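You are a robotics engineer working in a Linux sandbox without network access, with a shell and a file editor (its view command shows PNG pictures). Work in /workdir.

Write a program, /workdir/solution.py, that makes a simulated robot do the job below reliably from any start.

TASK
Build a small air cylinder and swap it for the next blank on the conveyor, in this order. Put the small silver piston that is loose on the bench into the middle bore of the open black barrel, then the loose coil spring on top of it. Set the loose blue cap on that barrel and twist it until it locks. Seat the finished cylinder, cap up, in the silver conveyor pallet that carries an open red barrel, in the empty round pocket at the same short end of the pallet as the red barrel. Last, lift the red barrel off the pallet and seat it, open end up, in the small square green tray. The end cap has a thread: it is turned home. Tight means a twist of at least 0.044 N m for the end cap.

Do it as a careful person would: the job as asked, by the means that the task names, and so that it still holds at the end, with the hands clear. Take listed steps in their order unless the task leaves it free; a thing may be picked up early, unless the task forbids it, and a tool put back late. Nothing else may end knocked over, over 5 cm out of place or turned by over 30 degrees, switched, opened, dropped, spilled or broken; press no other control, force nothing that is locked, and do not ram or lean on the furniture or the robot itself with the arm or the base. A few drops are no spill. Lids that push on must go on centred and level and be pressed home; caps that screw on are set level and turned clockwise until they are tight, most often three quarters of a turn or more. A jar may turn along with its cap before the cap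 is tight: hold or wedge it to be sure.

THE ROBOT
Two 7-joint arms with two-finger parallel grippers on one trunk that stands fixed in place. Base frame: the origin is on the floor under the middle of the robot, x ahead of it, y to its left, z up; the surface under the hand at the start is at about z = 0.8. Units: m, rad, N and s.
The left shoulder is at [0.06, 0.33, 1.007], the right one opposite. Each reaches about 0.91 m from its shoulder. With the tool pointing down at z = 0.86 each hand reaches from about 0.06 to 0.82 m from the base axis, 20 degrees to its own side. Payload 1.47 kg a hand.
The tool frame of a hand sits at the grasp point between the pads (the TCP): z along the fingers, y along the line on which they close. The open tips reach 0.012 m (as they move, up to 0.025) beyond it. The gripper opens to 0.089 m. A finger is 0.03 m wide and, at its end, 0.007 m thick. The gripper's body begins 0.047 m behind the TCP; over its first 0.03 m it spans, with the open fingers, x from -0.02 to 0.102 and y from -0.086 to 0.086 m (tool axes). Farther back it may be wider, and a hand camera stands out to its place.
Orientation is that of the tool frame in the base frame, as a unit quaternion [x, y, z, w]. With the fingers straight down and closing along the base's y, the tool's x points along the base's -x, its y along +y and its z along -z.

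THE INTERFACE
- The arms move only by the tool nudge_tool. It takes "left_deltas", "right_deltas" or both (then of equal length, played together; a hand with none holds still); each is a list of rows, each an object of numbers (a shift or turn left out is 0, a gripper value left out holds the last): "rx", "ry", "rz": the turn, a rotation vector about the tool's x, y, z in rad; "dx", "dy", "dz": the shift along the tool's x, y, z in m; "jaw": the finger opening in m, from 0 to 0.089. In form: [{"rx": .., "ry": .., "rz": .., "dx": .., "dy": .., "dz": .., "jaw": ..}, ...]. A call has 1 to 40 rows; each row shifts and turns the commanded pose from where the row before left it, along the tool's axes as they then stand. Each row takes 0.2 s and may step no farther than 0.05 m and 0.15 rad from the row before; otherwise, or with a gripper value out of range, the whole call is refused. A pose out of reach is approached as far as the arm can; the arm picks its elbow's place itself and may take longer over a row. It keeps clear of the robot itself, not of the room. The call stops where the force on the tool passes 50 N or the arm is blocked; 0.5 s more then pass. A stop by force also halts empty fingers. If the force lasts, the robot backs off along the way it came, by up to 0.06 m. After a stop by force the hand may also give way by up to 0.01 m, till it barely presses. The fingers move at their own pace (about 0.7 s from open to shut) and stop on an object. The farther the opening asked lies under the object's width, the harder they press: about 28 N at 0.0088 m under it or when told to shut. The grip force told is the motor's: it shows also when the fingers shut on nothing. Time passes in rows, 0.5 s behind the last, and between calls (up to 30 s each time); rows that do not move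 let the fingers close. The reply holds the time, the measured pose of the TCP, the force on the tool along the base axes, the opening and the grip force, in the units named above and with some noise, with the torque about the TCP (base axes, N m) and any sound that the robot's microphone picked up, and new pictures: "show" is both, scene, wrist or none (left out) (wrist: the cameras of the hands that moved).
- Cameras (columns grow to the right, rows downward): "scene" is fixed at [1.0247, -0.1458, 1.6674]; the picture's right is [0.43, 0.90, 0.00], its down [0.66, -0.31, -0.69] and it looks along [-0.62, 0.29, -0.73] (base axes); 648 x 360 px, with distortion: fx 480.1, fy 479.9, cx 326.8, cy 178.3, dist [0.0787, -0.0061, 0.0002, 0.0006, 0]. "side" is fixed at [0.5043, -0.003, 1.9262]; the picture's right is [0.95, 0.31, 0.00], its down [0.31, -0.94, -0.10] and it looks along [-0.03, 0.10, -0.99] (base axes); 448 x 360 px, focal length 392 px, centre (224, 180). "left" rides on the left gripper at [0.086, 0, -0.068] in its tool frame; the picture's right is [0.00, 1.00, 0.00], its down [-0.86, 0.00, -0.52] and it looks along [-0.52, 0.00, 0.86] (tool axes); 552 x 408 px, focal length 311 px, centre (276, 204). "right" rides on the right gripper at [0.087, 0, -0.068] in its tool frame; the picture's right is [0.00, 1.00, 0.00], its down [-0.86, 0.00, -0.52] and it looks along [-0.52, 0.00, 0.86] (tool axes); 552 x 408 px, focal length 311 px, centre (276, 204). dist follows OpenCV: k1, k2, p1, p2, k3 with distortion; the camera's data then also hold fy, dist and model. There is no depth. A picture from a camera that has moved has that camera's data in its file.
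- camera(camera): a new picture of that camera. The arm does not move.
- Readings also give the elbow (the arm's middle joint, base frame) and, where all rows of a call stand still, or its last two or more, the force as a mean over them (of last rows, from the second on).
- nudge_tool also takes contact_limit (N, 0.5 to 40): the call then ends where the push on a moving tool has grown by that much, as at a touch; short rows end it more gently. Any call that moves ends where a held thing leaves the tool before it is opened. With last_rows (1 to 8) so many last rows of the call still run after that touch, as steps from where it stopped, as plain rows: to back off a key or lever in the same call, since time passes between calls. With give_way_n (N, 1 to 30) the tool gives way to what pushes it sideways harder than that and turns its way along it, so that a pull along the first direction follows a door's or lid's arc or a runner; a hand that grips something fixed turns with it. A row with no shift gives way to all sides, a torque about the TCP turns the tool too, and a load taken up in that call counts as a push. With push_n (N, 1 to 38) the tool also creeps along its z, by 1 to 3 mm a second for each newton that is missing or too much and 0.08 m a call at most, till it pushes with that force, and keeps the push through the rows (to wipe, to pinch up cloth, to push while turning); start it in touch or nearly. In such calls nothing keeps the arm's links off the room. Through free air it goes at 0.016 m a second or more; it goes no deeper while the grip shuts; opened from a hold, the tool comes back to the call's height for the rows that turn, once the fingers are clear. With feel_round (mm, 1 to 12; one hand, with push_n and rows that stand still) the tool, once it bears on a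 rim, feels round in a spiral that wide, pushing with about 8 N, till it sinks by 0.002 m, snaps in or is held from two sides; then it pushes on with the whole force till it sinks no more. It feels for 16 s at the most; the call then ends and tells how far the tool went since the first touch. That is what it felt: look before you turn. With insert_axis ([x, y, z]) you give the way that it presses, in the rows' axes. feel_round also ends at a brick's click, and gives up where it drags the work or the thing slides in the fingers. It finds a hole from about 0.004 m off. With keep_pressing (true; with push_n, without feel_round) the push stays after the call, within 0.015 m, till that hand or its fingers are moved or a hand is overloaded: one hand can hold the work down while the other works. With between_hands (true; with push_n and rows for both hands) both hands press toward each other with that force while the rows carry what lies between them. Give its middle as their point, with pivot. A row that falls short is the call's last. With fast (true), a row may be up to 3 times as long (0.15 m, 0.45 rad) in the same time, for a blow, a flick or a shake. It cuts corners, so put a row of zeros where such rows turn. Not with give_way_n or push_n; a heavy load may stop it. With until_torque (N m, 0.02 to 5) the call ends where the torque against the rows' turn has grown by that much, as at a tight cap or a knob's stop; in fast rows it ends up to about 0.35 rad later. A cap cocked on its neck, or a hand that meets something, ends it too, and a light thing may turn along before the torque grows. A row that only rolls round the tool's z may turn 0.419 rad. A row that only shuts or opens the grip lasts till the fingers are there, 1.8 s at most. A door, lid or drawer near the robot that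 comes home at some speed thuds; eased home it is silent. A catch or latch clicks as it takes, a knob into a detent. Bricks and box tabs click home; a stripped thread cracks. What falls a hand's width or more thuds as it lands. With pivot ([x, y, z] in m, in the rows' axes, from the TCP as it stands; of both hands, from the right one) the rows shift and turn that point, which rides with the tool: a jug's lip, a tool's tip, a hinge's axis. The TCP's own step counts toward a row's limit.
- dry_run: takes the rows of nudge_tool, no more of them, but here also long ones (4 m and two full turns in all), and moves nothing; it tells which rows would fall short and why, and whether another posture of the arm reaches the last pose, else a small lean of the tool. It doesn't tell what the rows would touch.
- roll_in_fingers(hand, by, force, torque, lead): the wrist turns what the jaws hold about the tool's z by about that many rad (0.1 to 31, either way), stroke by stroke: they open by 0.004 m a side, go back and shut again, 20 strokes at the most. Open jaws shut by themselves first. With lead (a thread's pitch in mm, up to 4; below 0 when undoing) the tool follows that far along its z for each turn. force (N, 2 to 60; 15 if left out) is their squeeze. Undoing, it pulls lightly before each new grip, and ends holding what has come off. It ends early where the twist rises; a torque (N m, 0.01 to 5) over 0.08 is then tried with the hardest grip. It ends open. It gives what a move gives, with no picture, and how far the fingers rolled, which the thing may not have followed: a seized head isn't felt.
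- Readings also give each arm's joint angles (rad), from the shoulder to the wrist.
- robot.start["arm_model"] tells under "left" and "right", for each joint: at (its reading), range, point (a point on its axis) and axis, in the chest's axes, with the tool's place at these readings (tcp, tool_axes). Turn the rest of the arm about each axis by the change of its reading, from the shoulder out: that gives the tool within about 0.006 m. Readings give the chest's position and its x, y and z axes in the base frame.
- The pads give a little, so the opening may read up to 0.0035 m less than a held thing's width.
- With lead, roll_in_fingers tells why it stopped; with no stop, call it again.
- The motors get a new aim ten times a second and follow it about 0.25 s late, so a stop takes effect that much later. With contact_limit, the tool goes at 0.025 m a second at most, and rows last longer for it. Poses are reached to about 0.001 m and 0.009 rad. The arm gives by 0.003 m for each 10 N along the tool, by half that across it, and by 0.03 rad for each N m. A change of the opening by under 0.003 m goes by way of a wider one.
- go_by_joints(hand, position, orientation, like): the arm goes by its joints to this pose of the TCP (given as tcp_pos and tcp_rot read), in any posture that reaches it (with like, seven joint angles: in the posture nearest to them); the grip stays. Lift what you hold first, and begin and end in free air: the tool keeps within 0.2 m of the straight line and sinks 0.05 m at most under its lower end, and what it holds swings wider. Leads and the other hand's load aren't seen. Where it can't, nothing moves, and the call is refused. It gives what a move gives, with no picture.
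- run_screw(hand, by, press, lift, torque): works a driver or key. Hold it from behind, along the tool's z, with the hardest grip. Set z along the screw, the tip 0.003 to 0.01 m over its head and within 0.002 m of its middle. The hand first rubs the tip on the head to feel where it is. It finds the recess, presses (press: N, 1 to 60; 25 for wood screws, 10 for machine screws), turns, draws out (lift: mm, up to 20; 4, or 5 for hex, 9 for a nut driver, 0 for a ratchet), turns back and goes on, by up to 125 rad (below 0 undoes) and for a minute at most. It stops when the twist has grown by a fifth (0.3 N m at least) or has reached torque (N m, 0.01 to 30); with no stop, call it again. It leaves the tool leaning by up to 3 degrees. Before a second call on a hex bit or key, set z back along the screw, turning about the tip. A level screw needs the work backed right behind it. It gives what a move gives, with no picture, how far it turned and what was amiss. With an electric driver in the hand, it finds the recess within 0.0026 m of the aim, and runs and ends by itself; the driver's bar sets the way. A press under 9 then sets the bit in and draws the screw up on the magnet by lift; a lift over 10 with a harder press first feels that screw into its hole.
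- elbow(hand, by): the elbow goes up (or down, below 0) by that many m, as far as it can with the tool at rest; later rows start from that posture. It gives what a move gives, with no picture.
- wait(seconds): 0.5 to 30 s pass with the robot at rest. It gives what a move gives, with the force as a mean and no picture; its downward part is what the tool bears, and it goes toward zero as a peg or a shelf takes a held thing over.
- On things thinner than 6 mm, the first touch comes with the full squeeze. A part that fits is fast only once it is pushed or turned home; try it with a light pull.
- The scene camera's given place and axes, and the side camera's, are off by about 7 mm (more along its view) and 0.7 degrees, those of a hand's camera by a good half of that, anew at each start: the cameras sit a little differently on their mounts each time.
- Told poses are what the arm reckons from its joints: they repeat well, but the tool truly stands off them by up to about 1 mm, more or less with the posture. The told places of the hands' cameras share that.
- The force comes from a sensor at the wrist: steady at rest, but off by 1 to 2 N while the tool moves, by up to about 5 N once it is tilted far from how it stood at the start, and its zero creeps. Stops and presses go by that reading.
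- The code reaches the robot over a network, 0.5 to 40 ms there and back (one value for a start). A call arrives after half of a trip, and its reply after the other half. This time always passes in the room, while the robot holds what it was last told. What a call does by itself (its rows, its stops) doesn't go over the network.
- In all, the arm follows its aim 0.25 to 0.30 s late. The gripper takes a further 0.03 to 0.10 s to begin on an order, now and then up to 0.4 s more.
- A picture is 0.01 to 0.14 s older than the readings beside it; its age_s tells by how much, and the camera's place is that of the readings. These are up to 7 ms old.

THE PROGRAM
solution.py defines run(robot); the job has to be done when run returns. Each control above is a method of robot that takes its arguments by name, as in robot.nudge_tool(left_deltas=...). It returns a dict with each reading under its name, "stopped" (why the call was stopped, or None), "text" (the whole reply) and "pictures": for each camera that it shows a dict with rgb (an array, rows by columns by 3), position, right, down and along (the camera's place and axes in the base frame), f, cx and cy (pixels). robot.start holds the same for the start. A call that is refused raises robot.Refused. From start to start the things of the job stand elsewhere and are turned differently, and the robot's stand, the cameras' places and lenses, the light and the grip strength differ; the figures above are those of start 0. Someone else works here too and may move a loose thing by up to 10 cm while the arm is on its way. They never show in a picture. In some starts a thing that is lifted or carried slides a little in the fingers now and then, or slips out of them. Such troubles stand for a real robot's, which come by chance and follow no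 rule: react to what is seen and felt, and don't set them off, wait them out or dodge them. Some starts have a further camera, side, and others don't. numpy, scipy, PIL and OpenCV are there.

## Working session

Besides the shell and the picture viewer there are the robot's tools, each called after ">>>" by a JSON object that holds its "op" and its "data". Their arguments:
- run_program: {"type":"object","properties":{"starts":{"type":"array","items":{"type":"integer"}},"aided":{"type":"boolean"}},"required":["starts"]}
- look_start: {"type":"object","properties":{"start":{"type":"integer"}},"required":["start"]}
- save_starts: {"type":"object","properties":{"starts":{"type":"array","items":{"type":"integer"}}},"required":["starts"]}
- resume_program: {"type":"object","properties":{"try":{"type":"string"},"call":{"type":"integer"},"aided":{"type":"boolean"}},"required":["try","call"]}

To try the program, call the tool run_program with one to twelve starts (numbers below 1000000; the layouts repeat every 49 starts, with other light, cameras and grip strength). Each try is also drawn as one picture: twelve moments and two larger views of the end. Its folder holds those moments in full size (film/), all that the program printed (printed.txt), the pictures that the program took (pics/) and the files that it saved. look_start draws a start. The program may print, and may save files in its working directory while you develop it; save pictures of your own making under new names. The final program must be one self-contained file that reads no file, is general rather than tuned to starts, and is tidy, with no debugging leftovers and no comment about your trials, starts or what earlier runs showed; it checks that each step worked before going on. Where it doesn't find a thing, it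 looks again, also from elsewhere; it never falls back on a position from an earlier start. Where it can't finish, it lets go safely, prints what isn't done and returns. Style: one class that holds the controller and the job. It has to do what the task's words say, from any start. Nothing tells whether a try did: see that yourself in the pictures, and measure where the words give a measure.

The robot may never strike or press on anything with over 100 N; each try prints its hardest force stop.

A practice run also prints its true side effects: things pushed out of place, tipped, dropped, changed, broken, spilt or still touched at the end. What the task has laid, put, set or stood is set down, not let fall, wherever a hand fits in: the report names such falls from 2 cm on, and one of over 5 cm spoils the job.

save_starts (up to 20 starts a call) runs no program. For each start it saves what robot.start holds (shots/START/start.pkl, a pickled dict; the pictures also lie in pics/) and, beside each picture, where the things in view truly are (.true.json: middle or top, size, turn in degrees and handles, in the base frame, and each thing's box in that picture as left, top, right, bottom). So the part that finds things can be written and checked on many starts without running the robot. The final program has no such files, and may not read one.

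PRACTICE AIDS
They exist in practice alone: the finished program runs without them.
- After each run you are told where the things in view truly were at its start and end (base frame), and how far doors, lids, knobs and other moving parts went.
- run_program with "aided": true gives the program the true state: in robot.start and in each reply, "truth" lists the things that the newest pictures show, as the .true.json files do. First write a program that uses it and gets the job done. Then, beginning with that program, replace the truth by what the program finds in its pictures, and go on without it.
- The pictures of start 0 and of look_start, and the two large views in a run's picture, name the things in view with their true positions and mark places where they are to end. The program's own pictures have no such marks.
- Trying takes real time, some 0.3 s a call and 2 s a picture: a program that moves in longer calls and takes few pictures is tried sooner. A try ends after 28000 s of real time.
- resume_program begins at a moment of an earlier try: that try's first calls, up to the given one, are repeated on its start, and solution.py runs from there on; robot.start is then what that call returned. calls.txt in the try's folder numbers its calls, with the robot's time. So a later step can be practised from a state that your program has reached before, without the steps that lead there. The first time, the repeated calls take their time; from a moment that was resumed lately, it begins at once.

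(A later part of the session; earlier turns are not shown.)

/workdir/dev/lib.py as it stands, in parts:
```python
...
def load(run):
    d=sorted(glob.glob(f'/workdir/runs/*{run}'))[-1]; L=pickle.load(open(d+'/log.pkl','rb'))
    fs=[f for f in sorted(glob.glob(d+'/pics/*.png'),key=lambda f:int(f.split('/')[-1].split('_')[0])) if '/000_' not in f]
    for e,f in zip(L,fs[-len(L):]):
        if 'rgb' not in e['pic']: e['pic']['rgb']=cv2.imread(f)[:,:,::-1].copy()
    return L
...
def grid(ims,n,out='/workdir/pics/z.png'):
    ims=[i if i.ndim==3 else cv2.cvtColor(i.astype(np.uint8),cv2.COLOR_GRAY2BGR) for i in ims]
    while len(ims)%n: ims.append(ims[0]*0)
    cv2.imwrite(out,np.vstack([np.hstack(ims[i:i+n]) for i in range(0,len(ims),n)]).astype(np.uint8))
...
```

>>> {"op": "run_program", "data": {"starts": [75,76,77,78,79,80,82,83,84,85,87,88]}}

```text
start 75: the program ran to its end; ended at 463 s after 301 calls; force stops 0; side effects: none; picture: runs/038_start75/film.png
truly, at the start (base frame, m): small piston middle [0.406, 0.011, 0.811], turned -175.0 degrees; barrel black top [0.372, -0.047, 0.802], turned 29.0 degrees; coil spring middle [0.478, -0.309, 0.808], turned 55.0 degrees; narrow-bore barrel middle [0.372, -0.047, 0.812], turned 66.0 degrees; pallet 07 front left pocket top [0.711, 0.324, 0.965], turned -90.0 degrees; wide-bore barrel middle [0.711, 0.258, 0.977], turned -80.0 degrees; green sample tray top [0.57, 0.075, 0.804], turned -115.0 degrees
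truly, at the end (base frame, m): small piston middle [0.711, 0.324, 0.978], turned -131.0 degrees; barrel black top [0.71, 0.324, 0.967], turned 73.0 degrees; coil spring middle [0.711, 0.324, 0.98], turned 140.0 degrees; narrow-bore barrel middle [0.71, 0.324, 0.977], turned 110.0 degrees; pallet 07 front left pocket top [0.711, 0.324, 0.965], turned -90.0 degrees; wide-bore barrel middle [0.571, 0.075, 0.816], turned -100.0 degrees; green sample tray top [0.57, 0.075, 0.804], turned -115.0 degrees; belt start button middle [0.555, -0.395, 0.854], slid to -0.0 (shut 0.0, open 0.003)
truly, parts that move: breaker box door turns from 0 (shut) to 100 (open) degrees: 0 at the start, 0 to 0 on the way, 0 at the end; left data plug back screw turns from 0 (shut) to 720 (open) degrees: 0 at the start, 0 to 0 on the way, 0 at the end; left data plug front screw turns from 0 (shut) to 720 (open) degrees: 0 at the start, 0 to 0 on the way, 0 at the end; belt start button slides from 0 (shut) to 3 (open) mm: -0 at the start, -0 to -0 on the way, -0 at the end; right data plug front screw turns from 0 (shut) to 720 (open) degrees: 0 at the start, 0 to 0 on the way, 0 at the end; main switch turns from 0 (shut) to 90 (open) degrees: 90 at the start, 90 to 90 on the way, 90 at the end; belt stop button slides from 0 (shut) to 3 (open) mm: -0 at the start, -0 to -0 on the way, -0 at the end; belt direction switch turns from 0 (shut) to 90 (open) degrees: 0 at the start, 0 to 0 on the way, 0 at the end
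The job is done.

start 76: the program ran to its end; ended at 490 s after 313 calls; force stops 0; side effects: none; picture: runs/038_start76/film.png
truly, at the start (base frame, m): small piston middle [0.369, -0.198, 0.811], turned 44.0 degrees; barrel black top [0.36, -0.065, 0.802], turned -144.0 degrees; coil spring middle [0.44, -0.206, 0.808], turned 160.0 degrees; narrow-bore barrel middle [0.36, -0.065, 0.812], turned -107.0 degrees; pallet 07 front left pocket top [0.711, 0.274, 0.965], turned -90.0 degrees; wide-bore barrel middle [0.711, 0.208, 0.977], turned -80.0 degrees; green sample tray top [0.553, -0.201, 0.804], turned -115.0 degrees; end cap middle [0.313, -0.2, 0.804], turned -90.0 degrees; relay module middle [0.483, -0.125, 0.821], turned -78.0 degrees; green sample tray middle [0.553, -0.201, 0.805], turned -115.0 degrees
truly, at the end (base frame, m): small piston middle [0.712, 0.275, 0.978], turned 111.0 degrees; barrel black top [0.711, 0.275, 0.967], turned -99.0 degrees; coil spring middle [0.712, 0.275, 0.98], turned -129.0 degrees; narrow-bore barrel middle [0.711, 0.275, 0.977], turned -62.0 degrees; pallet 07 front left pocket top [0.711, 0.274, 0.965], turned -90.0 degrees; wide-bore barrel middle [0.553, -0.202, 0.816], turned -116.0 degrees; green sample tray top [0.553, -0.201, 0.804], turned -115.0 degrees
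truly, parts that move: breaker box door turns from 0 (shut) to 100 (open) degrees: 0 at the start, 0 to 0 on the way, 0 at the end; left data plug front screw turns from 0 (shut) to 720 (open) degrees: 0 at the start, 0 to 0 on the way, 0 at the end; belt start button slides from 0 (shut) to 3 (open) mm: -0 at the start, -0 to -0 on the way, -0 at the end; left data plug back screw turns from 0 (shut) to 720 (open) degrees: 0 at the start, 0 to 0 on the way, 0 at the end; right data plug front screw turns from 0 (shut) to 720 (open) degrees: 0 at the start, 0 to 0 on the way, 0 at the end; belt stop button slides from 0 (shut) to 3 (open) mm: -0 at the start, -0 to -0 on the way, -0 at the end; main switch turns from 0 (shut) to 90 (open) degrees: 90 at the start, 90 to 90 on the way, 90 at the end; right data plug back screw turns from 0 (shut) to 720 (open) degrees: 0 at the start, 0 to 0 on the way, 0 at the end
The job is done.

start 77: the program ran to its end; ended at 522 s after 338 calls; force stops 0; side effects: none; picture: runs/038_start77/film.png
truly, at the start (base frame, m): small piston middle [0.489, -0.084, 0.811], turned -135.0 degrees; barrel black top [0.41, -0.084, 0.802], turned 50.0 degrees; coil spring middle [0.491, -0.274, 0.808], turned -40.0 degrees; narrow-bore barrel middle [0.41, -0.084, 0.812], turned 87.0 degrees; pallet 07 front left pocket top [0.711, 0.224, 0.965], turned -90.0 degrees; wide-bore barrel middle [0.711, 0.158, 0.977], turned -80.0 degrees; green sample tray top [0.574, -0.029, 0.804], turned -100.0 degrees; end cap middle [0.378, -0.25, 0.804], turned -90.0 degrees; relay module middle [0.548, -0.175, 0.821], turned -78.0 degrees
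truly, at the end (base frame, m): small piston middle [0.711, 0.225, 0.978], turned -97.0 degrees; barrel black top [0.71, 0.224, 0.967], turned 97.0 degrees; coil spring middle [0.711, 0.225, 0.98], turned 37.0 degrees; narrow-bore barrel middle [0.71, 0.224, 0.977], turned 134.0 degrees; pallet 07 front left pocket top [0.711, 0.224, 0.965], turned -90.0 degrees; wide-bore barrel middle [0.574, -0.029, 0.816], turned -100.0 degrees; green sample tray top [0.574, -0.029, 0.804], turned -100.0 degrees; spring feed button middle [0.555, -0.639, 0.854], slid to -0.0 (shut 0.0, open 0.003)
truly, parts that move: breaker box door turns from 0 (shut) to 100 (open) degrees: 0 at the start, 0 to 0 on the way, 0 at the end; left data plug front screw turns from 0 (shut) to 720 (open) degrees: 0 at the start, 0 to 0 on the way, 0 at the end; belt start button slides from 0 (shut) to 3 (open) mm: -0 at the start, -0 to -0 on the way, -0 at the end; right data plug front screw turns from 0 (shut) to 720 (open) degrees: 0 at the start, 0 to 0 on the way, 0 at the end; main switch turns from 0 (shut) to 90 (open) degrees: 90 at the start, 90 to 90 on the way, 90 at the end; belt stop button slides from 0 (shut) to 3 (open) mm: -0 at the start, -0 to -0 on the way, -0 at the end; circuit breaker turns from 0 (shut) to 50 (open) degrees: 50 at the start, 50 to 50 on the way, 50 at the end; cap feed button slides from 0 (shut) to 3 (open) mm: -0 at the start, -0 to -0 on the way, -0 at the end
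Trouble: the black barrel is not where it was seen.
The job is done.

start 78: the program ran to its end; ended at 511 s after 337 calls; force stops 0; side effects: none; picture: runs/038_start78/film.png
truly, at the start (base frame, m): small piston middle [0.461, -0.291, 0.811], turned -14.0 degrees; barrel black top [0.302, -0.032, 0.802], turned 59.0 degrees; coil spring middle [0.263, -0.127, 0.808], turned 0.0 degrees; narrow-bore barrel middle [0.302, -0.032, 0.812], turned 96.0 degrees; pallet 07 front left pocket top [0.711, 0.274, 0.965], turned -90.0 degrees; wide-bore barrel middle [0.711, 0.208, 0.977], turned -80.0 degrees; green sample tray top [0.514, 0.049, 0.804], turned -83.0 degrees
truly, at the end (base frame, m): barrel black top [0.711, 0.275, 0.967], turned 103.0 degrees; narrow-bore barrel middle [0.711, 0.275, 0.977], turned 140.0 degrees; pallet 07 front left pocket top [0.711, 0.274, 0.965], turned -90.0 degrees; wide-bore barrel middle [0.515, 0.05, 0.816], turned -101.0 degrees; green sample tray top [0.514, 0.049, 0.804], turned -83.0 degrees; cap feed button middle [0.555, -0.541, 0.854], slid to -0.0 (shut 0.0, open 0.003); spring feed button middle [0.555, -0.589, 0.854], slid to -0.0 (shut 0.0, open 0.003); belt stop button middle [0.555, -0.493, 0.854], slid to -0.0 (shut 0.0, open 0.003); belt start button middle [0.555, -0.445, 0.854], slid to -0.0 (shut 0.0, open 0.003)
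truly, parts that move: cap feed button slides from 0 (shut) to 3 (open) mm: -0 at the start, -0 to -0 on the way, -0 at the end; spring feed button slides from 0 (shut) to 3 (open) mm: -0 at the start, -0 to -0 on the way, -0 at the end; belt stop button slides from 0 (shut) to 3 (open) mm: -0 at the start, -0 to -0 on the way, -0 at the end; belt start button slides from 0 (shut) to 3 (open) mm: -0 at the start, -0 to -0 on the way, -0 at the end; breaker box door turns from 0 (shut) to 100 (open) degrees: 0 at the start, 0 to 0 on the way, 0 at the end; circuit breaker turns from 0 (shut) to 50 (open) degrees: 50 at the start, 50 to 50 on the way, 50 at the end; main switch turns from 0 (shut) to 90 (open) degrees: 90 at the start, 90 to 90 on the way, 90 at the end; belt direction switch turns from 0 (shut) to 90 (open) degrees: 0 at the start, 0 to 0 on the way, 0 at the end
Trouble: that is the spring, not the piston.
The job is done.

start 79: the program ran to its end; ended at 1036 s after 652 calls; force stops 0; side effects: none; picture: runs/038_start79/film.png
truly, at the start (base frame, m): small piston middle [0.35, -0.373, 0.811], turned -131.0 degrees; barrel black top [0.423, -0.066, 0.802], turned -102.0 degrees; coil spring middle [0.433, -0.188, 0.808], turned -32.0 degrees; narrow-bore barrel middle [0.423, -0.066, 0.812], turned -65.0 degrees; pallet 07 front left pocket top [0.711, 0.274, 0.965], turned -90.0 degrees; wide-bore barrel middle [0.711, 0.208, 0.977], turned -80.0 degrees; green sample tray top [0.51, -0.053, 0.804], turned -87.0 degrees; end cap middle [0.386, -0.2, 0.804], turned -90.0 degrees
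truly, at the end (base frame, m): small piston middle [0.712, 0.274, 0.978], turned -42.0 degrees; barrel black top [0.711, 0.274, 0.967], turned -64.0 degrees; coil spring middle [0.712, 0.274, 0.98], turned 17.0 degrees; narrow-bore barrel middle [0.711, 0.274, 0.977], turned -27.0 degrees; pallet 07 front left pocket top [0.711, 0.274, 0.965], turned -90.0 degrees; wide-bore barrel middle [0.531, 0.048, 0.82], turned -142.0 degrees; green sample tray top [0.51, -0.053, 0.804], turned -87.0 degrees; cap feed button middle [0.555, -0.541, 0.854], slid to -0.0 (shut 0.0, open 0.003); spring feed button middle [0.555, -0.589, 0.854], slid to -0.0 (shut 0.0, open 0.003); belt stop button middle [0.555, -0.493, 0.854], slid to -0.0 (shut 0.0, open 0.003); belt start button middle [0.555, -0.445, 0.854], slid to -0.0 (shut 0.0, open 0.003)
truly, parts that move: breaker box door turns from 0 (shut) to 100 (open) degrees: 0 at the start, 0 to 0 on the way, 0 at the end; belt start button slides from 0 (shut) to 3 (open) mm: -0 at the start, -0 to -0 on the way, -0 at the end; right data plug front screw turns from 0 (shut) to 720 (open) degrees: 0 at the start, 0 to 0 on the way, 0 at the end; main switch turns from 0 (shut) to 90 (open) degrees: 90 at the start, 90 to 90 on the way, 90 at the end; belt stop button slides from 0 (shut) to 3 (open) mm: -0 at the start, -0 to -0 on the way, -0 at the end; right data plug back screw turns from 0 (shut) to 720 (open) degrees: 0 at the start, 0 to 0 on the way, 0 at the end; cap feed button slides from 0 (shut) to 3 (open) mm: -0 at the start, -0 to -0 on the way, -0 at the end; spring feed button slides from 0 (shut) to 3 (open) mm: -0 at the start, -0 to -0 on the way, -0 at the end
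Trouble: that is the spring, not the piston.
Trouble: the red barrel slipped out of the fingers.
Trouble: the red barrel is not where it was seen.
Trouble: the red barrel is not where it was seen.
Trouble: the red barrel is nowhere to be seen.
Trouble: the red barrel is not where it was seen.
Trouble: the red barrel is not where it was seen.
Trouble: the red barrel is nowhere to be seen.
Trouble: the red barrel is not where it was seen.
Trouble: the red barrel is not where it was seen.
Trouble: the red barrel is nowhere to be seen.
Trouble: a pose is out of reach.
Trouble: the red barrel is not where it was seen.
Trouble: the red barrel is not where it was seen.
Trouble: the red barrel is nowhere to be seen.
Not done: seating the red barrel in the tray.

start 80: the program ran to its end; ended at 501 s after 321 calls; force stops 0; side effects: none; picture: runs/038_start80/film.png
truly, at the start (base frame, m): small piston middle [0.341, -0.122, 0.811], turned 43.0 degrees; barrel black top [0.377, 0.036, 0.802], turned -76.0 degrees; coil spring middle [0.488, -0.158, 0.808], turned -1.0 degrees; narrow-bore barrel middle [0.377, 0.036, 0.812], turned -39.0 degrees; pallet 07 front left pocket top [0.761, 0.324, 0.965], turned -90.0 degrees; wide-bore barrel middle [0.761, 0.258, 0.977], turned -80.0 degrees; green sample tray top [0.629, 0.047, 0.804], turned 109.0 degrees; end cap middle [0.48, -0.103, 0.804], turned -90.0 degrees
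truly, at the end (base frame, m): barrel black top [0.761, 0.324, 0.967], turned -37.0 degrees; narrow-bore barrel middle [0.761, 0.324, 0.977], turned 0.0 degrees; pallet 07 front left pocket top [0.761, 0.324, 0.965], turned -90.0 degrees; wide-bore barrel middle [0.628, 0.047, 0.816], turned -101.0 degrees; green sample tray top [0.629, 0.047, 0.804], turned 109.0 degrees
truly, parts that move: spring feed button slides from 0 (shut) to 3 (open) mm: -0 at the start, -0 to -0 on the way, -0 at the end; breaker box door turns from 0 (shut) to 100 (open) degrees: 0 at the start, 0 to 0 on the way, 0 at the end; circuit breaker turns from 0 (shut) to 50 (open) degrees: 50 at the start, 50 to 50 on the way, 50 at the end; left data plug front screw turns from 0 (shut) to 720 (open) degrees: 0 at the start, 0 to 0 on the way, 0 at the end; belt start button slides from 0 (shut) to 3 (open) mm: -0 at the start, -0 to -0 on the way, -0 at the end; belt stop button slides from 0 (shut) to 3 (open) mm: -0 at the start, -0 to -0 on the way, -0 at the end; main switch turns from 0 (shut) to 90 (open) degrees: 90 at the start, 90 to 90 on the way, 90 at the end; right data plug front screw turns from 0 (shut) to 720 (open) degrees: 0 at the start, 0 to 0 on the way, 0 at the end
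The job is done.

start 82: the program ran to its end; ended at 596 s after 388 calls; force stops 0; side effects: none; picture: runs/038_start82/film.png
truly, at the start (base frame, m): small piston middle [0.384, -0.342, 0.811], turned 105.0 degrees; barrel black top [0.325, 0.009, 0.802], turned -120.0 degrees; coil spring middle [0.414, -0.286, 0.808], turned -108.0 degrees; narrow-bore barrel middle [0.325, 0.009, 0.812], turned -83.0 degrees; pallet 07 front left pocket top [0.711, 0.274, 0.965], turned -90.0 degrees; wide-bore barrel middle [0.711, 0.208, 0.977], turned -80.0 degrees; green sample tray top [0.569, -0.174, 0.804], turned 1.0 degrees; end cap middle [0.316, -0.2, 0.804], turned -90.0 degrees; relay module middle [0.486, -0.125, 0.821], turned -78.0 degrees
truly, at the end (base frame, m): barrel black top [0.711, 0.275, 0.967], turned -80.0 degrees; narrow-bore barrel middle [0.711, 0.275, 0.977], turned -43.0 degrees; pallet 07 front left pocket top [0.711, 0.274, 0.965], turned -90.0 degrees; wide-bore barrel middle [0.569, -0.174, 0.816], turned -113.0 degrees; green sample tray top [0.569, -0.174, 0.804], turned 1.0 degrees; cap feed button middle [0.555, -0.541, 0.854], slid to -0.0 (shut 0.0, open 0.003); spring feed button middle [0.555, -0.589, 0.854], slid to -0.0 (shut 0.0, open 0.003); belt stop button middle [0.555, -0.493, 0.854], slid to -0.0 (shut 0.0, open 0.003); belt start button middle [0.555, -0.445, 0.854], slid to -0.0 (shut 0.0, open 0.003)
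truly, parts that move: breaker box door turns from 0 (shut) to 100 (open) degrees: 0 at the start, 0 to 0 on the way, 0 at the end; circuit breaker turns from 0 (shut) to 50 (open) degrees: 50 at the start, 50 to 50 on the way, 50 at the end; left data plug front screw turns from 0 (shut) to 720 (open) degrees: 0 at the start, 0 to 0 on the way, 0 at the end; belt start button slides from 0 (shut) to 3 (open) mm: -0 at the start, -0 to -0 on the way, -0 at the end; belt stop button slides from 0 (shut) to 3 (open) mm: -0 at the start, -0 to -0 on the way, -0 at the end; main switch turns from 0 (shut) to 90 (open) degrees: 90 at the start, 90 to 90 on the way, 90 at the end; cap feed button slides from 0 (shut) to 3 (open) mm: -0 at the start, -0 to -0 on the way, -0 at the end; right data plug front screw turns from 0 (shut) to 720 (open) degrees: 0 at the start, 0 to 0 on the way, 0 at the end
Trouble: the piston is not where it was seen.
Trouble: that is the spring, not the piston.
The job is done.

start 83: the program ran to its end; ended at 442 s after 295 calls; force stops 0; side effects: none; picture: runs/038_start83/film.png
truly, at the start (base frame, m): small piston middle [0.312, -0.125, 0.811], turned -90.0 degrees; barrel black top [0.282, -0.002, 0.802], turned 21.0 degrees; coil spring middle [0.34, 0.011, 0.808], turned -75.0 degrees; narrow-bore barrel middle [0.282, -0.002, 0.812], turned 58.0 degrees; pallet 07 front left pocket top [0.711, 0.274, 0.965], turned -90.0 degrees; wide-bore barrel middle [0.711, 0.208, 0.977], turned -80.0 degrees; green sample tray top [0.532, 0.01, 0.804], turned -89.0 degrees; end cap middle [0.43, -0.129, 0.804], turned -90.0 degrees
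truly, at the end (base frame, m): small piston middle [0.712, 0.274, 0.978], turned -45.0 degrees; barrel black top [0.711, 0.274, 0.967], turned 67.0 degrees; narrow-bore barrel middle [0.711, 0.274, 0.977], turned 104.0 degrees; pallet 07 front left pocket top [0.711, 0.274, 0.965], turned -90.0 degrees; wide-bore barrel middle [0.532, 0.009, 0.816], turned -103.0 degrees; green sample tray top [0.532, 0.01, 0.804], turned -90.0 degrees
truly, parts that move: cap feed button slides from 0 (shut) to 3 (open) mm: -0 at the start, -0 to -0 on the way, -0 at the end; belt stop button slides from 0 (shut) to 3 (open) mm: -0 at the start, -0 to -0 on the way, -0 at the end; belt start button slides from 0 (shut) to 3 (open) mm: -0 at the start, -0 to -0 on the way, -0 at the end; circuit breaker turns from 0 (shut) to 50 (open) degrees: 50 at the start, 50 to 50 on the way, 50 at the end; breaker box door turns from 0 (shut) to 100 (open) degrees: 0 at the start, 0 to 0 on the way, 0 at the end; left data plug front screw turns from 0 (shut) to 720 (open) degrees: 0 at the start, 0 to 0 on the way, 0 at the end; left data plug back screw turns from 0 (shut) to 720 (open) degrees: 0 at the start, 0 to 0 on the way, 0 at the end; right data plug front screw turns from 0 (shut) to 720 (open) degrees: 0 at the start, 0 to 0 on the way, 0 at the end
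The job is done.

start 84: the program ran to its end; ended at 444 s after 296 calls; force stops 0; side effects: none; picture: runs/038_start84/film.png
truly, at the start (base frame, m): small piston middle [0.311, 0.13, 0.811], turned 57.0 degrees; barrel black top [0.317, 0.273, 0.802], turned 37.0 degrees; coil spring middle [0.561, -0.015, 0.808], turned -54.0 degrees; narrow-bore barrel middle [0.317, 0.273, 0.812], turned 74.0 degrees; pallet 07 front left pocket top [0.344, 0.662, 0.965], turned -45.0 degrees; wide-bore barrel middle [0.391, 0.615, 0.977], turned -35.0 degrees; green sample tray top [0.412, 0.425, 0.804], turned 52.0 degrees; workpiece pallet middle [0.407, 0.677, 0.951], turned -45.0 degrees; left data plug front screw middle [0.515, 0.461, 0.864], turned to 0.0 degrees (shut 0.0, open 720.0); green sample tray middle [0.412, 0.425, 0.805], turned 52.0 degrees; left data plug middle [0.532, 0.478, 0.856], turned -45.0 degrees; end cap middle [0.428, 0.075, 0.804], turned -45.0 degrees; relay module middle [0.496, 0.248, 0.821], turned -33.0 degrees
truly, at the end (base frame, m): small piston middle [0.343, 0.661, 0.978], turned 129.0 degrees; barrel black top [0.343, 0.661, 0.967], turned 95.0 degrees; narrow-bore barrel middle [0.343, 0.661, 0.977], turned 132.0 degrees; pallet 07 front left pocket top [0.344, 0.662, 0.965], turned -45.0 degrees; wide-bore barrel middle [0.412, 0.425, 0.816], turned -60.0 degrees; green sample tray top [0.412, 0.425, 0.804], turned 52.0 degrees; end cap middle [0.343, 0.661, 0.99], turned 14.0 degrees; workpiece pallet middle [0.407, 0.677, 0.951], turned -45.0 degrees; left data plug front screw middle [0.515, 0.461, 0.864], turned to 0.0 degrees (shut 0.0, open 720.0); workpiece pallet middle [0.533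, 0.805, 0.951], turned -45.0 degrees; left data plug middle [0.532, 0.478, 0.856], turned -45.0 degrees; green sample tray middle [0.412, 0.425, 0.805], turned 52.0 degrees
truly, parts that move: left data plug front screw turns from 0 (shut) to 720 (open) degrees: 0 at the start, 0 to 0 on the way, 0 at the end; breaker box door turns from 0 (shut) to 100 (open) degrees: 0 at the start, 0 to 0 on the way, 0 at the end; circuit breaker turns from 0 (shut) to 50 (open) degrees: 50 at the start, 50 to 50 on the way, 50 at the end; right data plug front screw turns from 0 (shut) to 720 (open) degrees: 0 at the start, 0 to 0 on the way, 0 at the end; belt start button slides from 0 (shut) to 3 (open) mm: -0 at the start, -0 to -0 on the way, -0 at the end; main switch turns from 0 (shut) to 90 (open) degrees: 90 at the start, 90 to 90 on the way, 90 at the end; belt stop button slides from 0 (shut) to 3 (open) mm: -0 at the start, -0 to -0 on the way, -0 at the end; cap feed button slides from 0 (shut) to 3 (open) mm: -0 at the start, -0 to -0 on the way, -0 at the end
The job is done.

start 85: the program ran to its end; ended at 504 s after 327 calls; force stops 0; side effects: none; picture: runs/038_start85/film.png
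truly, at the start (base frame, m): small piston middle [0.265, -0.319, 0.811], turned 73.0 degrees; barrel black top [0.371, -0.145, 0.802], turned -14.0 degrees; coil spring middle [0.281, -0.409, 0.808], turned -33.0 degrees; narrow-bore barrel middle [0.371, -0.145, 0.812], turned 23.0 degrees; pallet 07 front left pocket top [0.711, 0.224, 0.965], turned -90.0 degrees; wide-bore barrel middle [0.711, 0.158, 0.977], turned -80.0 degrees; green sample tray top [0.592, -0.183, 0.804], turned 153.0 degrees
truly, at the end (base frame, m): small piston middle [0.712, 0.224, 0.978], turned 134.0 degrees; barrel black top [0.711, 0.224, 0.967], turned 27.0 degrees; coil spring middle [0.712, 0.223, 0.98], turned 49.0 degrees; narrow-bore barrel middle [0.711, 0.224, 0.977], turned 64.0 degrees; pallet 07 front left pocket top [0.711, 0.224, 0.965], turned -90.0 degrees; wide-bore barrel middle [0.592, -0.183, 0.816], turned -109.0 degrees; green sample tray top [0.592, -0.183, 0.804], turned 153.0 degrees
truly, parts that move: breaker box door turns from 0 (shut) to 100 (open) degrees: 0 at the start, 0 to 0 on the way, 0 at the end; main switch turns from 0 (shut) to 90 (open) degrees: 90 at the start, 90 to 90 on the way, 90 at the end; belt start button slides from 0 (shut) to 3 (open) mm: -0 at the start, -0 to -0 on the way, -0 at the end; belt stop button slides from 0 (shut) to 3 (open) mm: -0 at the start, -0 to -0 on the way, -0 at the end; cap feed button slides from 0 (shut) to 3 (open) mm: -0 at the start, -0 to -0 on the way, -0 at the end; spring feed button slides from 0 (shut) to 3 (open) mm: -0 at the start, -0 to -0 on the way, -0 at the end; belt direction switch turns from 0 (shut) to 90 (open) degrees: 0 at the start, 0 to 0 on the way, 0 at the end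; left data plug front screw turns from 0 (shut) to 720 (open) degrees: 0 at the start, 0 to 0 on the way, 0 at the end
Trouble: that is the spring, not the piston.
The job is done.

start 87: the program ran to its end; ended at 471 s after 311 calls; force stops 0; side effects: none; picture: runs/038_start87/film.png
truly, at the start (base frame, m): small piston middle [0.334, -0.308, 0.811], turned -39.0 degrees; barrel black top [0.478, -0.125, 0.802], turned 117.0 degrees; coil spring middle [0.471, -0.346, 0.808], turned -145.0 degrees; narrow-bore barrel middle [0.478, -0.125, 0.812], turned 154.0 degrees; pallet 07 front left pocket top [0.711, 0.224, 0.965], turned -90.0 degrees; wide-bore barrel middle [0.711, 0.158, 0.977], turned -80.0 degrees; green sample tray top [0.549, 0.003, 0.804], turned 143.0 degrees
truly, at the end (base frame, m): small piston middle [0.712, 0.224, 0.978], turned 14.0 degrees; barrel black top [0.711, 0.224, 0.967], turned 151.0 degrees; narrow-bore barrel middle [0.711, 0.224, 0.977], turned -172.0 degrees; pallet 07 front left pocket top [0.711, 0.224, 0.965], turned -90.0 degrees; wide-bore barrel middle [0.55, 0.003, 0.817], turned -99.0 degrees; green sample tray top [0.549, 0.003, 0.804], turned 143.0 degrees
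truly, parts that move: left data plug back screw turns from 0 (shut) to 720 (open) degrees: 0 at the start, 0 to 0 on the way, 0 at the end; right data plug front screw turns from 0 (shut) to 720 (open) degrees: 0 at the start, 0 to 0 on the way, 0 at the end; right data plug back screw turns from 0 (shut) to 720 (open) degrees: 0 at the start, 0 to 0 on the way, 0 at the end; cap feed button slides from 0 (shut) to 3 (open) mm: -0 at the start, -0 to -0 on the way, -0 at the end; spring feed button slides from 0 (shut) to 3 (open) mm: -0 at the start, -0 to -0 on the way, -0 at the end; belt start button slides from 0 (shut) to 3 (open) mm: -0 at the start, -0 to -0 on the way, -0 at the end; main switch turns from 0 (shut) to 90 (open) degrees: 90 at the start, 90 to 90 on the way, 90 at the end; belt stop button slides from 0 (shut) to 3 (open) mm: -0 at the start, -0 to -0 on the way, -0 at the end
Trouble: that is the spring, not the piston.
The job is done.

start 88: the program ran to its end; ended at 481 s after 310 calls; force stops 0; side effects: none; picture: runs/038_start88/film.png
truly, at the start (base frame, m): small piston middle [0.502, -0.216, 0.811], turned -31.0 degrees; barrel black top [0.523, -0.045, 0.802], turned 73.0 degrees; coil spring middle [0.371, -0.27, 0.808], turned -128.0 degrees; narrow-bore barrel middle [0.523, -0.045, 0.812], turned 110.0 degrees; pallet 07 front left pocket top [0.761, 0.274, 0.965], turned -90.0 degrees; wide-bore barrel middle [0.761, 0.208, 0.977], turned -80.0 degrees; green sample tray top [0.592, -0.165, 0.804], turned -118.0 degrees; end cap middle [0.48, -0.162, 0.804], turned -90.0 degrees
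truly, at the end (base frame, m): small piston middle [0.762, 0.274, 0.978], turned -8.0 degrees; barrel black top [0.761, 0.275, 0.967], turned 102.0 degrees; coil spring middle [0.762, 0.274, 0.98], turned -80.0 degrees; narrow-bore barrel middle [0.761, 0.275, 0.977], turned 139.0 degrees; pallet 07 front left pocket top [0.761, 0.274, 0.965], turned -90.0 degrees; wide-bore barrel middle [0.592, -0.165, 0.816], turned -113.0 degrees; green sample tray top [0.592, -0.165, 0.804], turned -118.0 degrees
truly, parts that move: left data plug front screw turns from 0 (shut) to 720 (open) degrees: 0 at the start, 0 to 0 on the way, 0 at the end; belt start button slides from 0 (shut) to 3 (open) mm: -0 at the start, -0 to -0 on the way, -0 at the end; right data plug front screw turns from 0 (shut) to 720 (open) degrees: 0 at the start, 0 to 0 on the way, 0 at the end; belt stop button slides from 0 (shut) to 3 (open) mm: -0 at the start, -0 to -0 on the way, -0 at the end; main switch turns from 0 (shut) to 90 (open) degrees: 90 at the start, 90 to 90 on the way, 90 at the end; right data plug back screw turns from 0 (shut) to 720 (open) degrees: 0 at the start, 0 to 0 on the way, 0 at the end; breaker box door turns from 0 (shut) to 100 (open) degrees: 0 at the start, 0 to 0 on the way, 0 at the end; spring slide slides from 0 (shut) to 68 (open) mm: 0 at the start, 0 to 0 on the way, 0 at the end
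Trouble: the spring is not where it was seen.
The job is done.
```

View /workdir/runs/038_start79/film.png

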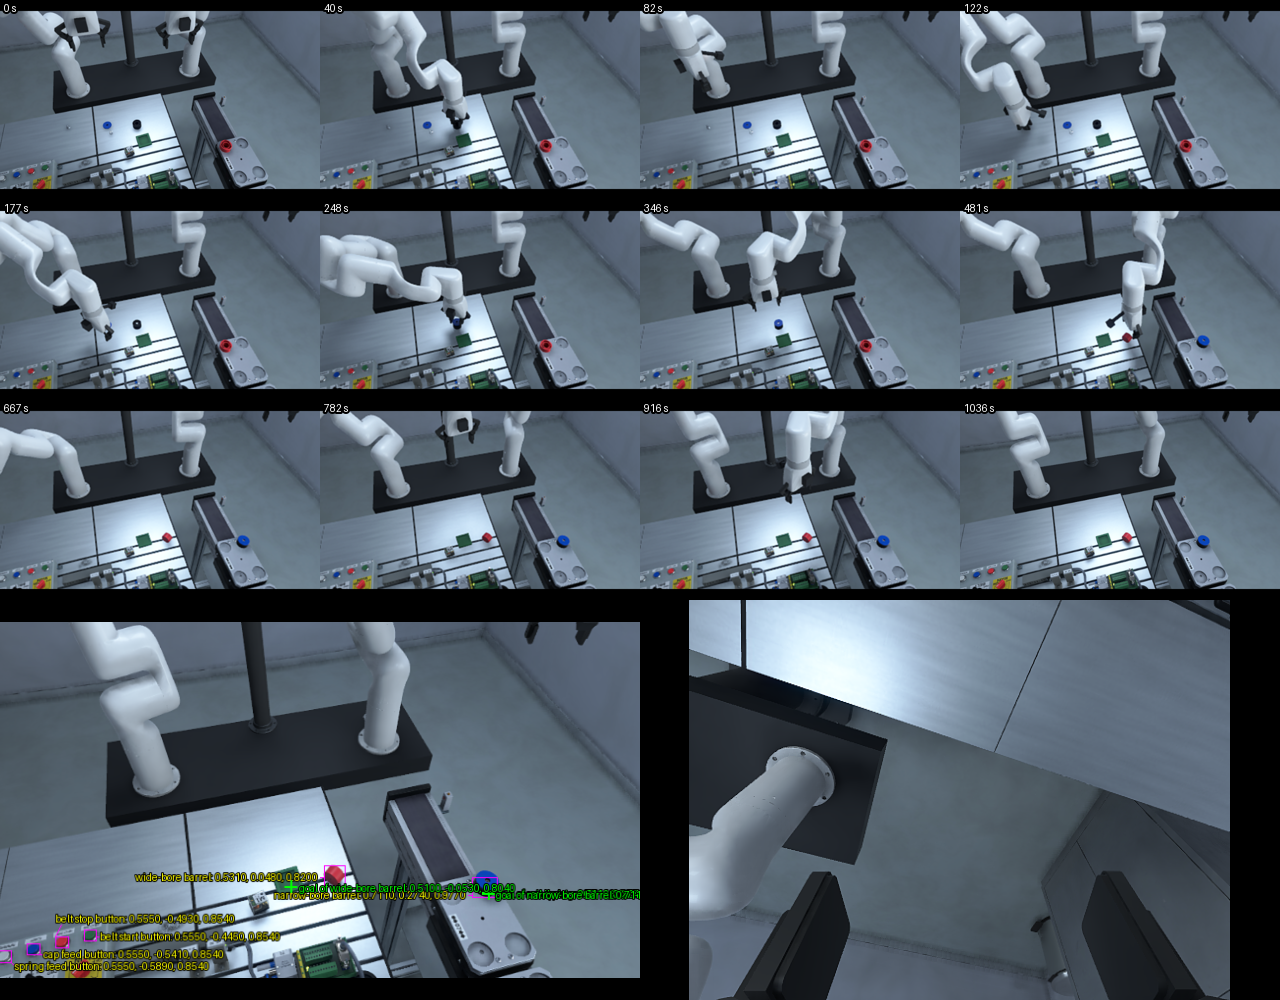

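```bash
cd /workdir; cp dev/main.py dev/main_v9.py; ls runs/038_start79 runs/038_start79/pics | head -150 | tr '\n' ' '; grep -n "left the tool" runs/038_start79/calls.txt | cut -c1-250; head -3 runs/038_start79/calls.txt | cut -c1-300
```

```text
runs/038_start79: calls.txt film film.png pics printed.txt solution.py  runs/038_start79/pics: 000_left.json 000_left.png 000_right.json 000_right.png 000_scene.json 000_scene.png 000_side.json 000_side.png 005_right.json 005_right.png 008_right.json 008_right.png 011_right.json 011_right.png 013_right.json 013_right.png 016_right.json 016_right.png 018_right.json 018_right.png 020_right.json 020_right.png 035_right.json 035_right.png 040_right.json 040_right.png 045_right.json 045_right.png 050_right.json 050_right.png 054_right.json 054_right.png 057_right.json 057_right.png 059_right.json 059_right.png 065_right.json 065_right.png 069_right.json 069_right.png 074_right.json 074_right.png 079_right.json 079_right.png 084_right.json 084_right.png 089_right.json 089_right.png 093_right.json 093_right.png 096_right.json 096_right.png 098_right.json 098_right.png 116_right.json 116_right.png 122_right.json 122_right.png 124_right.json 124_right.png 129_right.json 129_right.png 133_right.json 133_right.png 138_right.json 138_right.png 142_right.json 142_right.png 144_right.json 144_right.png 147_right.json 147_right.png 166_right.json 166_right.png 172_right.json 172_right.png 175_right.json 175_right.png 179_right.json 179_right.png 184_right.json 184_right.png 189_right.json 189_right.png 207_right.json 207_right.png 244_right.json 244_right.png 256_left.json 256_left.png 260_left.json 260_left.png 262_left.json 262_left.png 265_left.json 265_left.png 267_left.json 267_left.png 269_left.json 269_left.png 280_left.json 280_left.png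 287_left.json 287_left.png 290_left.json 290_left.png 294_left.json 294_left.png 302_left.json 302_left.png 308_left.json 308_left.png 313_left.json 313_left.png 321_left.json 321_left.png 325_left.json 325_left.png 328_left.json 328_left.png 342_left.json 342_left.png 344_left.json 344_left.png 347_left.json 347_left.png 349_left.json 349_left.png 351_left.json 351_left.png 356_left.json 356_left.png 358_left.json 358_left.png 361_left.json 361_left.png 363_left.json 363_left.png 365_left.json 365_left.png 370_left.json 1 5.3 s nudge_tool
2 6.4 s nudge_tool
3 8.4 s nudge_tool
```

```bash
cd /workdir/dev; sed -n 318,350p ../runs/038_start79/calls.txt | tr '\n' ';'; cat ../runs/038_start79/pics/349_left.json; cat > t.py <<'EOF'
exec(open('lib.py').read())
def P(run,n):
    f=glob.glob(f'/workdir/runs/{run}/pics/{n:03d}_*.json')[0]; j=json.load(open(f)); return j,cv2.imread(f[:-4]+'png')
ims=[P('038_start79',n)[1] for n in (328,342,344,347,349,351)]
grid(ims,3)
EOF
python t.py; cat e13.py
```

```text
318 493.6 s nudge_tool;319 493.6 s camera;320 495.4 s nudge_tool;321 495.4 s camera;322 498.1 s nudge_tool;323 498.1 s camera;324 499.1 s nudge_tool;325 500.5 s nudge_tool;326 503.2 s nudge_tool;327 504.4 s nudge_tool;328 504.4 s camera;329 508.1 s nudge_tool;330 508.1 s camera;331 511.8 s nudge_tool;332 511.8 s camera;333 514.1 s nudge_tool;334 514.1 s camera;335 519.1 s nudge_tool;336 522.7 s nudge_tool;337 522.7 s camera;338 525.1 s nudge_tool;339 526.2 s nudge_tool;340 526.2 s camera;341 530.3 s nudge_tool;342 534.1 s nudge_tool;343 534.1 s camera;344 536.3 s nudge_tool;345 536.3 s camera;346 539.2 s nudge_tool;347 539.2 s camera;348 541.4 s nudge_tool;349 541.4 s camera;350 544.8 s nudge_tool;{"position": [0.5005, 0.0249, 0.948], "right": [-0.629, 0.7774, 0.0005], "down":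 [0.6651, 0.5379, 0.5179], "along": [0.4023, 0.3261, -0.8555], "f": 311.2, "cx": 276.0, "cy": 204.0, "age_s": 0.07}

ATTEMPTS = 5


class Exp(Dbg):
    def topple(self, thing, swing):
        self.pick(thing)
        spot_ = self.home[thing.name]
        axes = self.stance(spot_, self.held.swing)
        self.travel(spot_ + 0.02 * UP - axes @ self.held.point, axes)
        self.go(self.goal[self.hand][0], self.facing(spot_, swing))
        self.go(self.goal[self.hand][0], self.facing(spot_, swing, 1.0))
        self.lower(0.05, 3)
        self.last_seen[thing.name] = self.held_base()
        self.release()
        self.note('TOPPLED', thing.name, swing)

    def run(self):
        self.home = {}
        for thing in SILVER:
            def first():
                self.use_hand_for(BARREL, thing); self.home[thing.name] = self.locate(thing)
            self.complete(first)
            for swing in (270, 210) if thing is PISTON else (240, 70, 270, 210):
                self.complete(lambda: self.topple(thing, swing))
                self.complete(lambda: self.locate(thing))


def run(robot):
    global JOB
    JOB = Exp(robot)
    try:
        JOB.run()
    except Exception:
        import traceback; JOB.note(traceback.format_exc())
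    finally:
        JOB.save()
```

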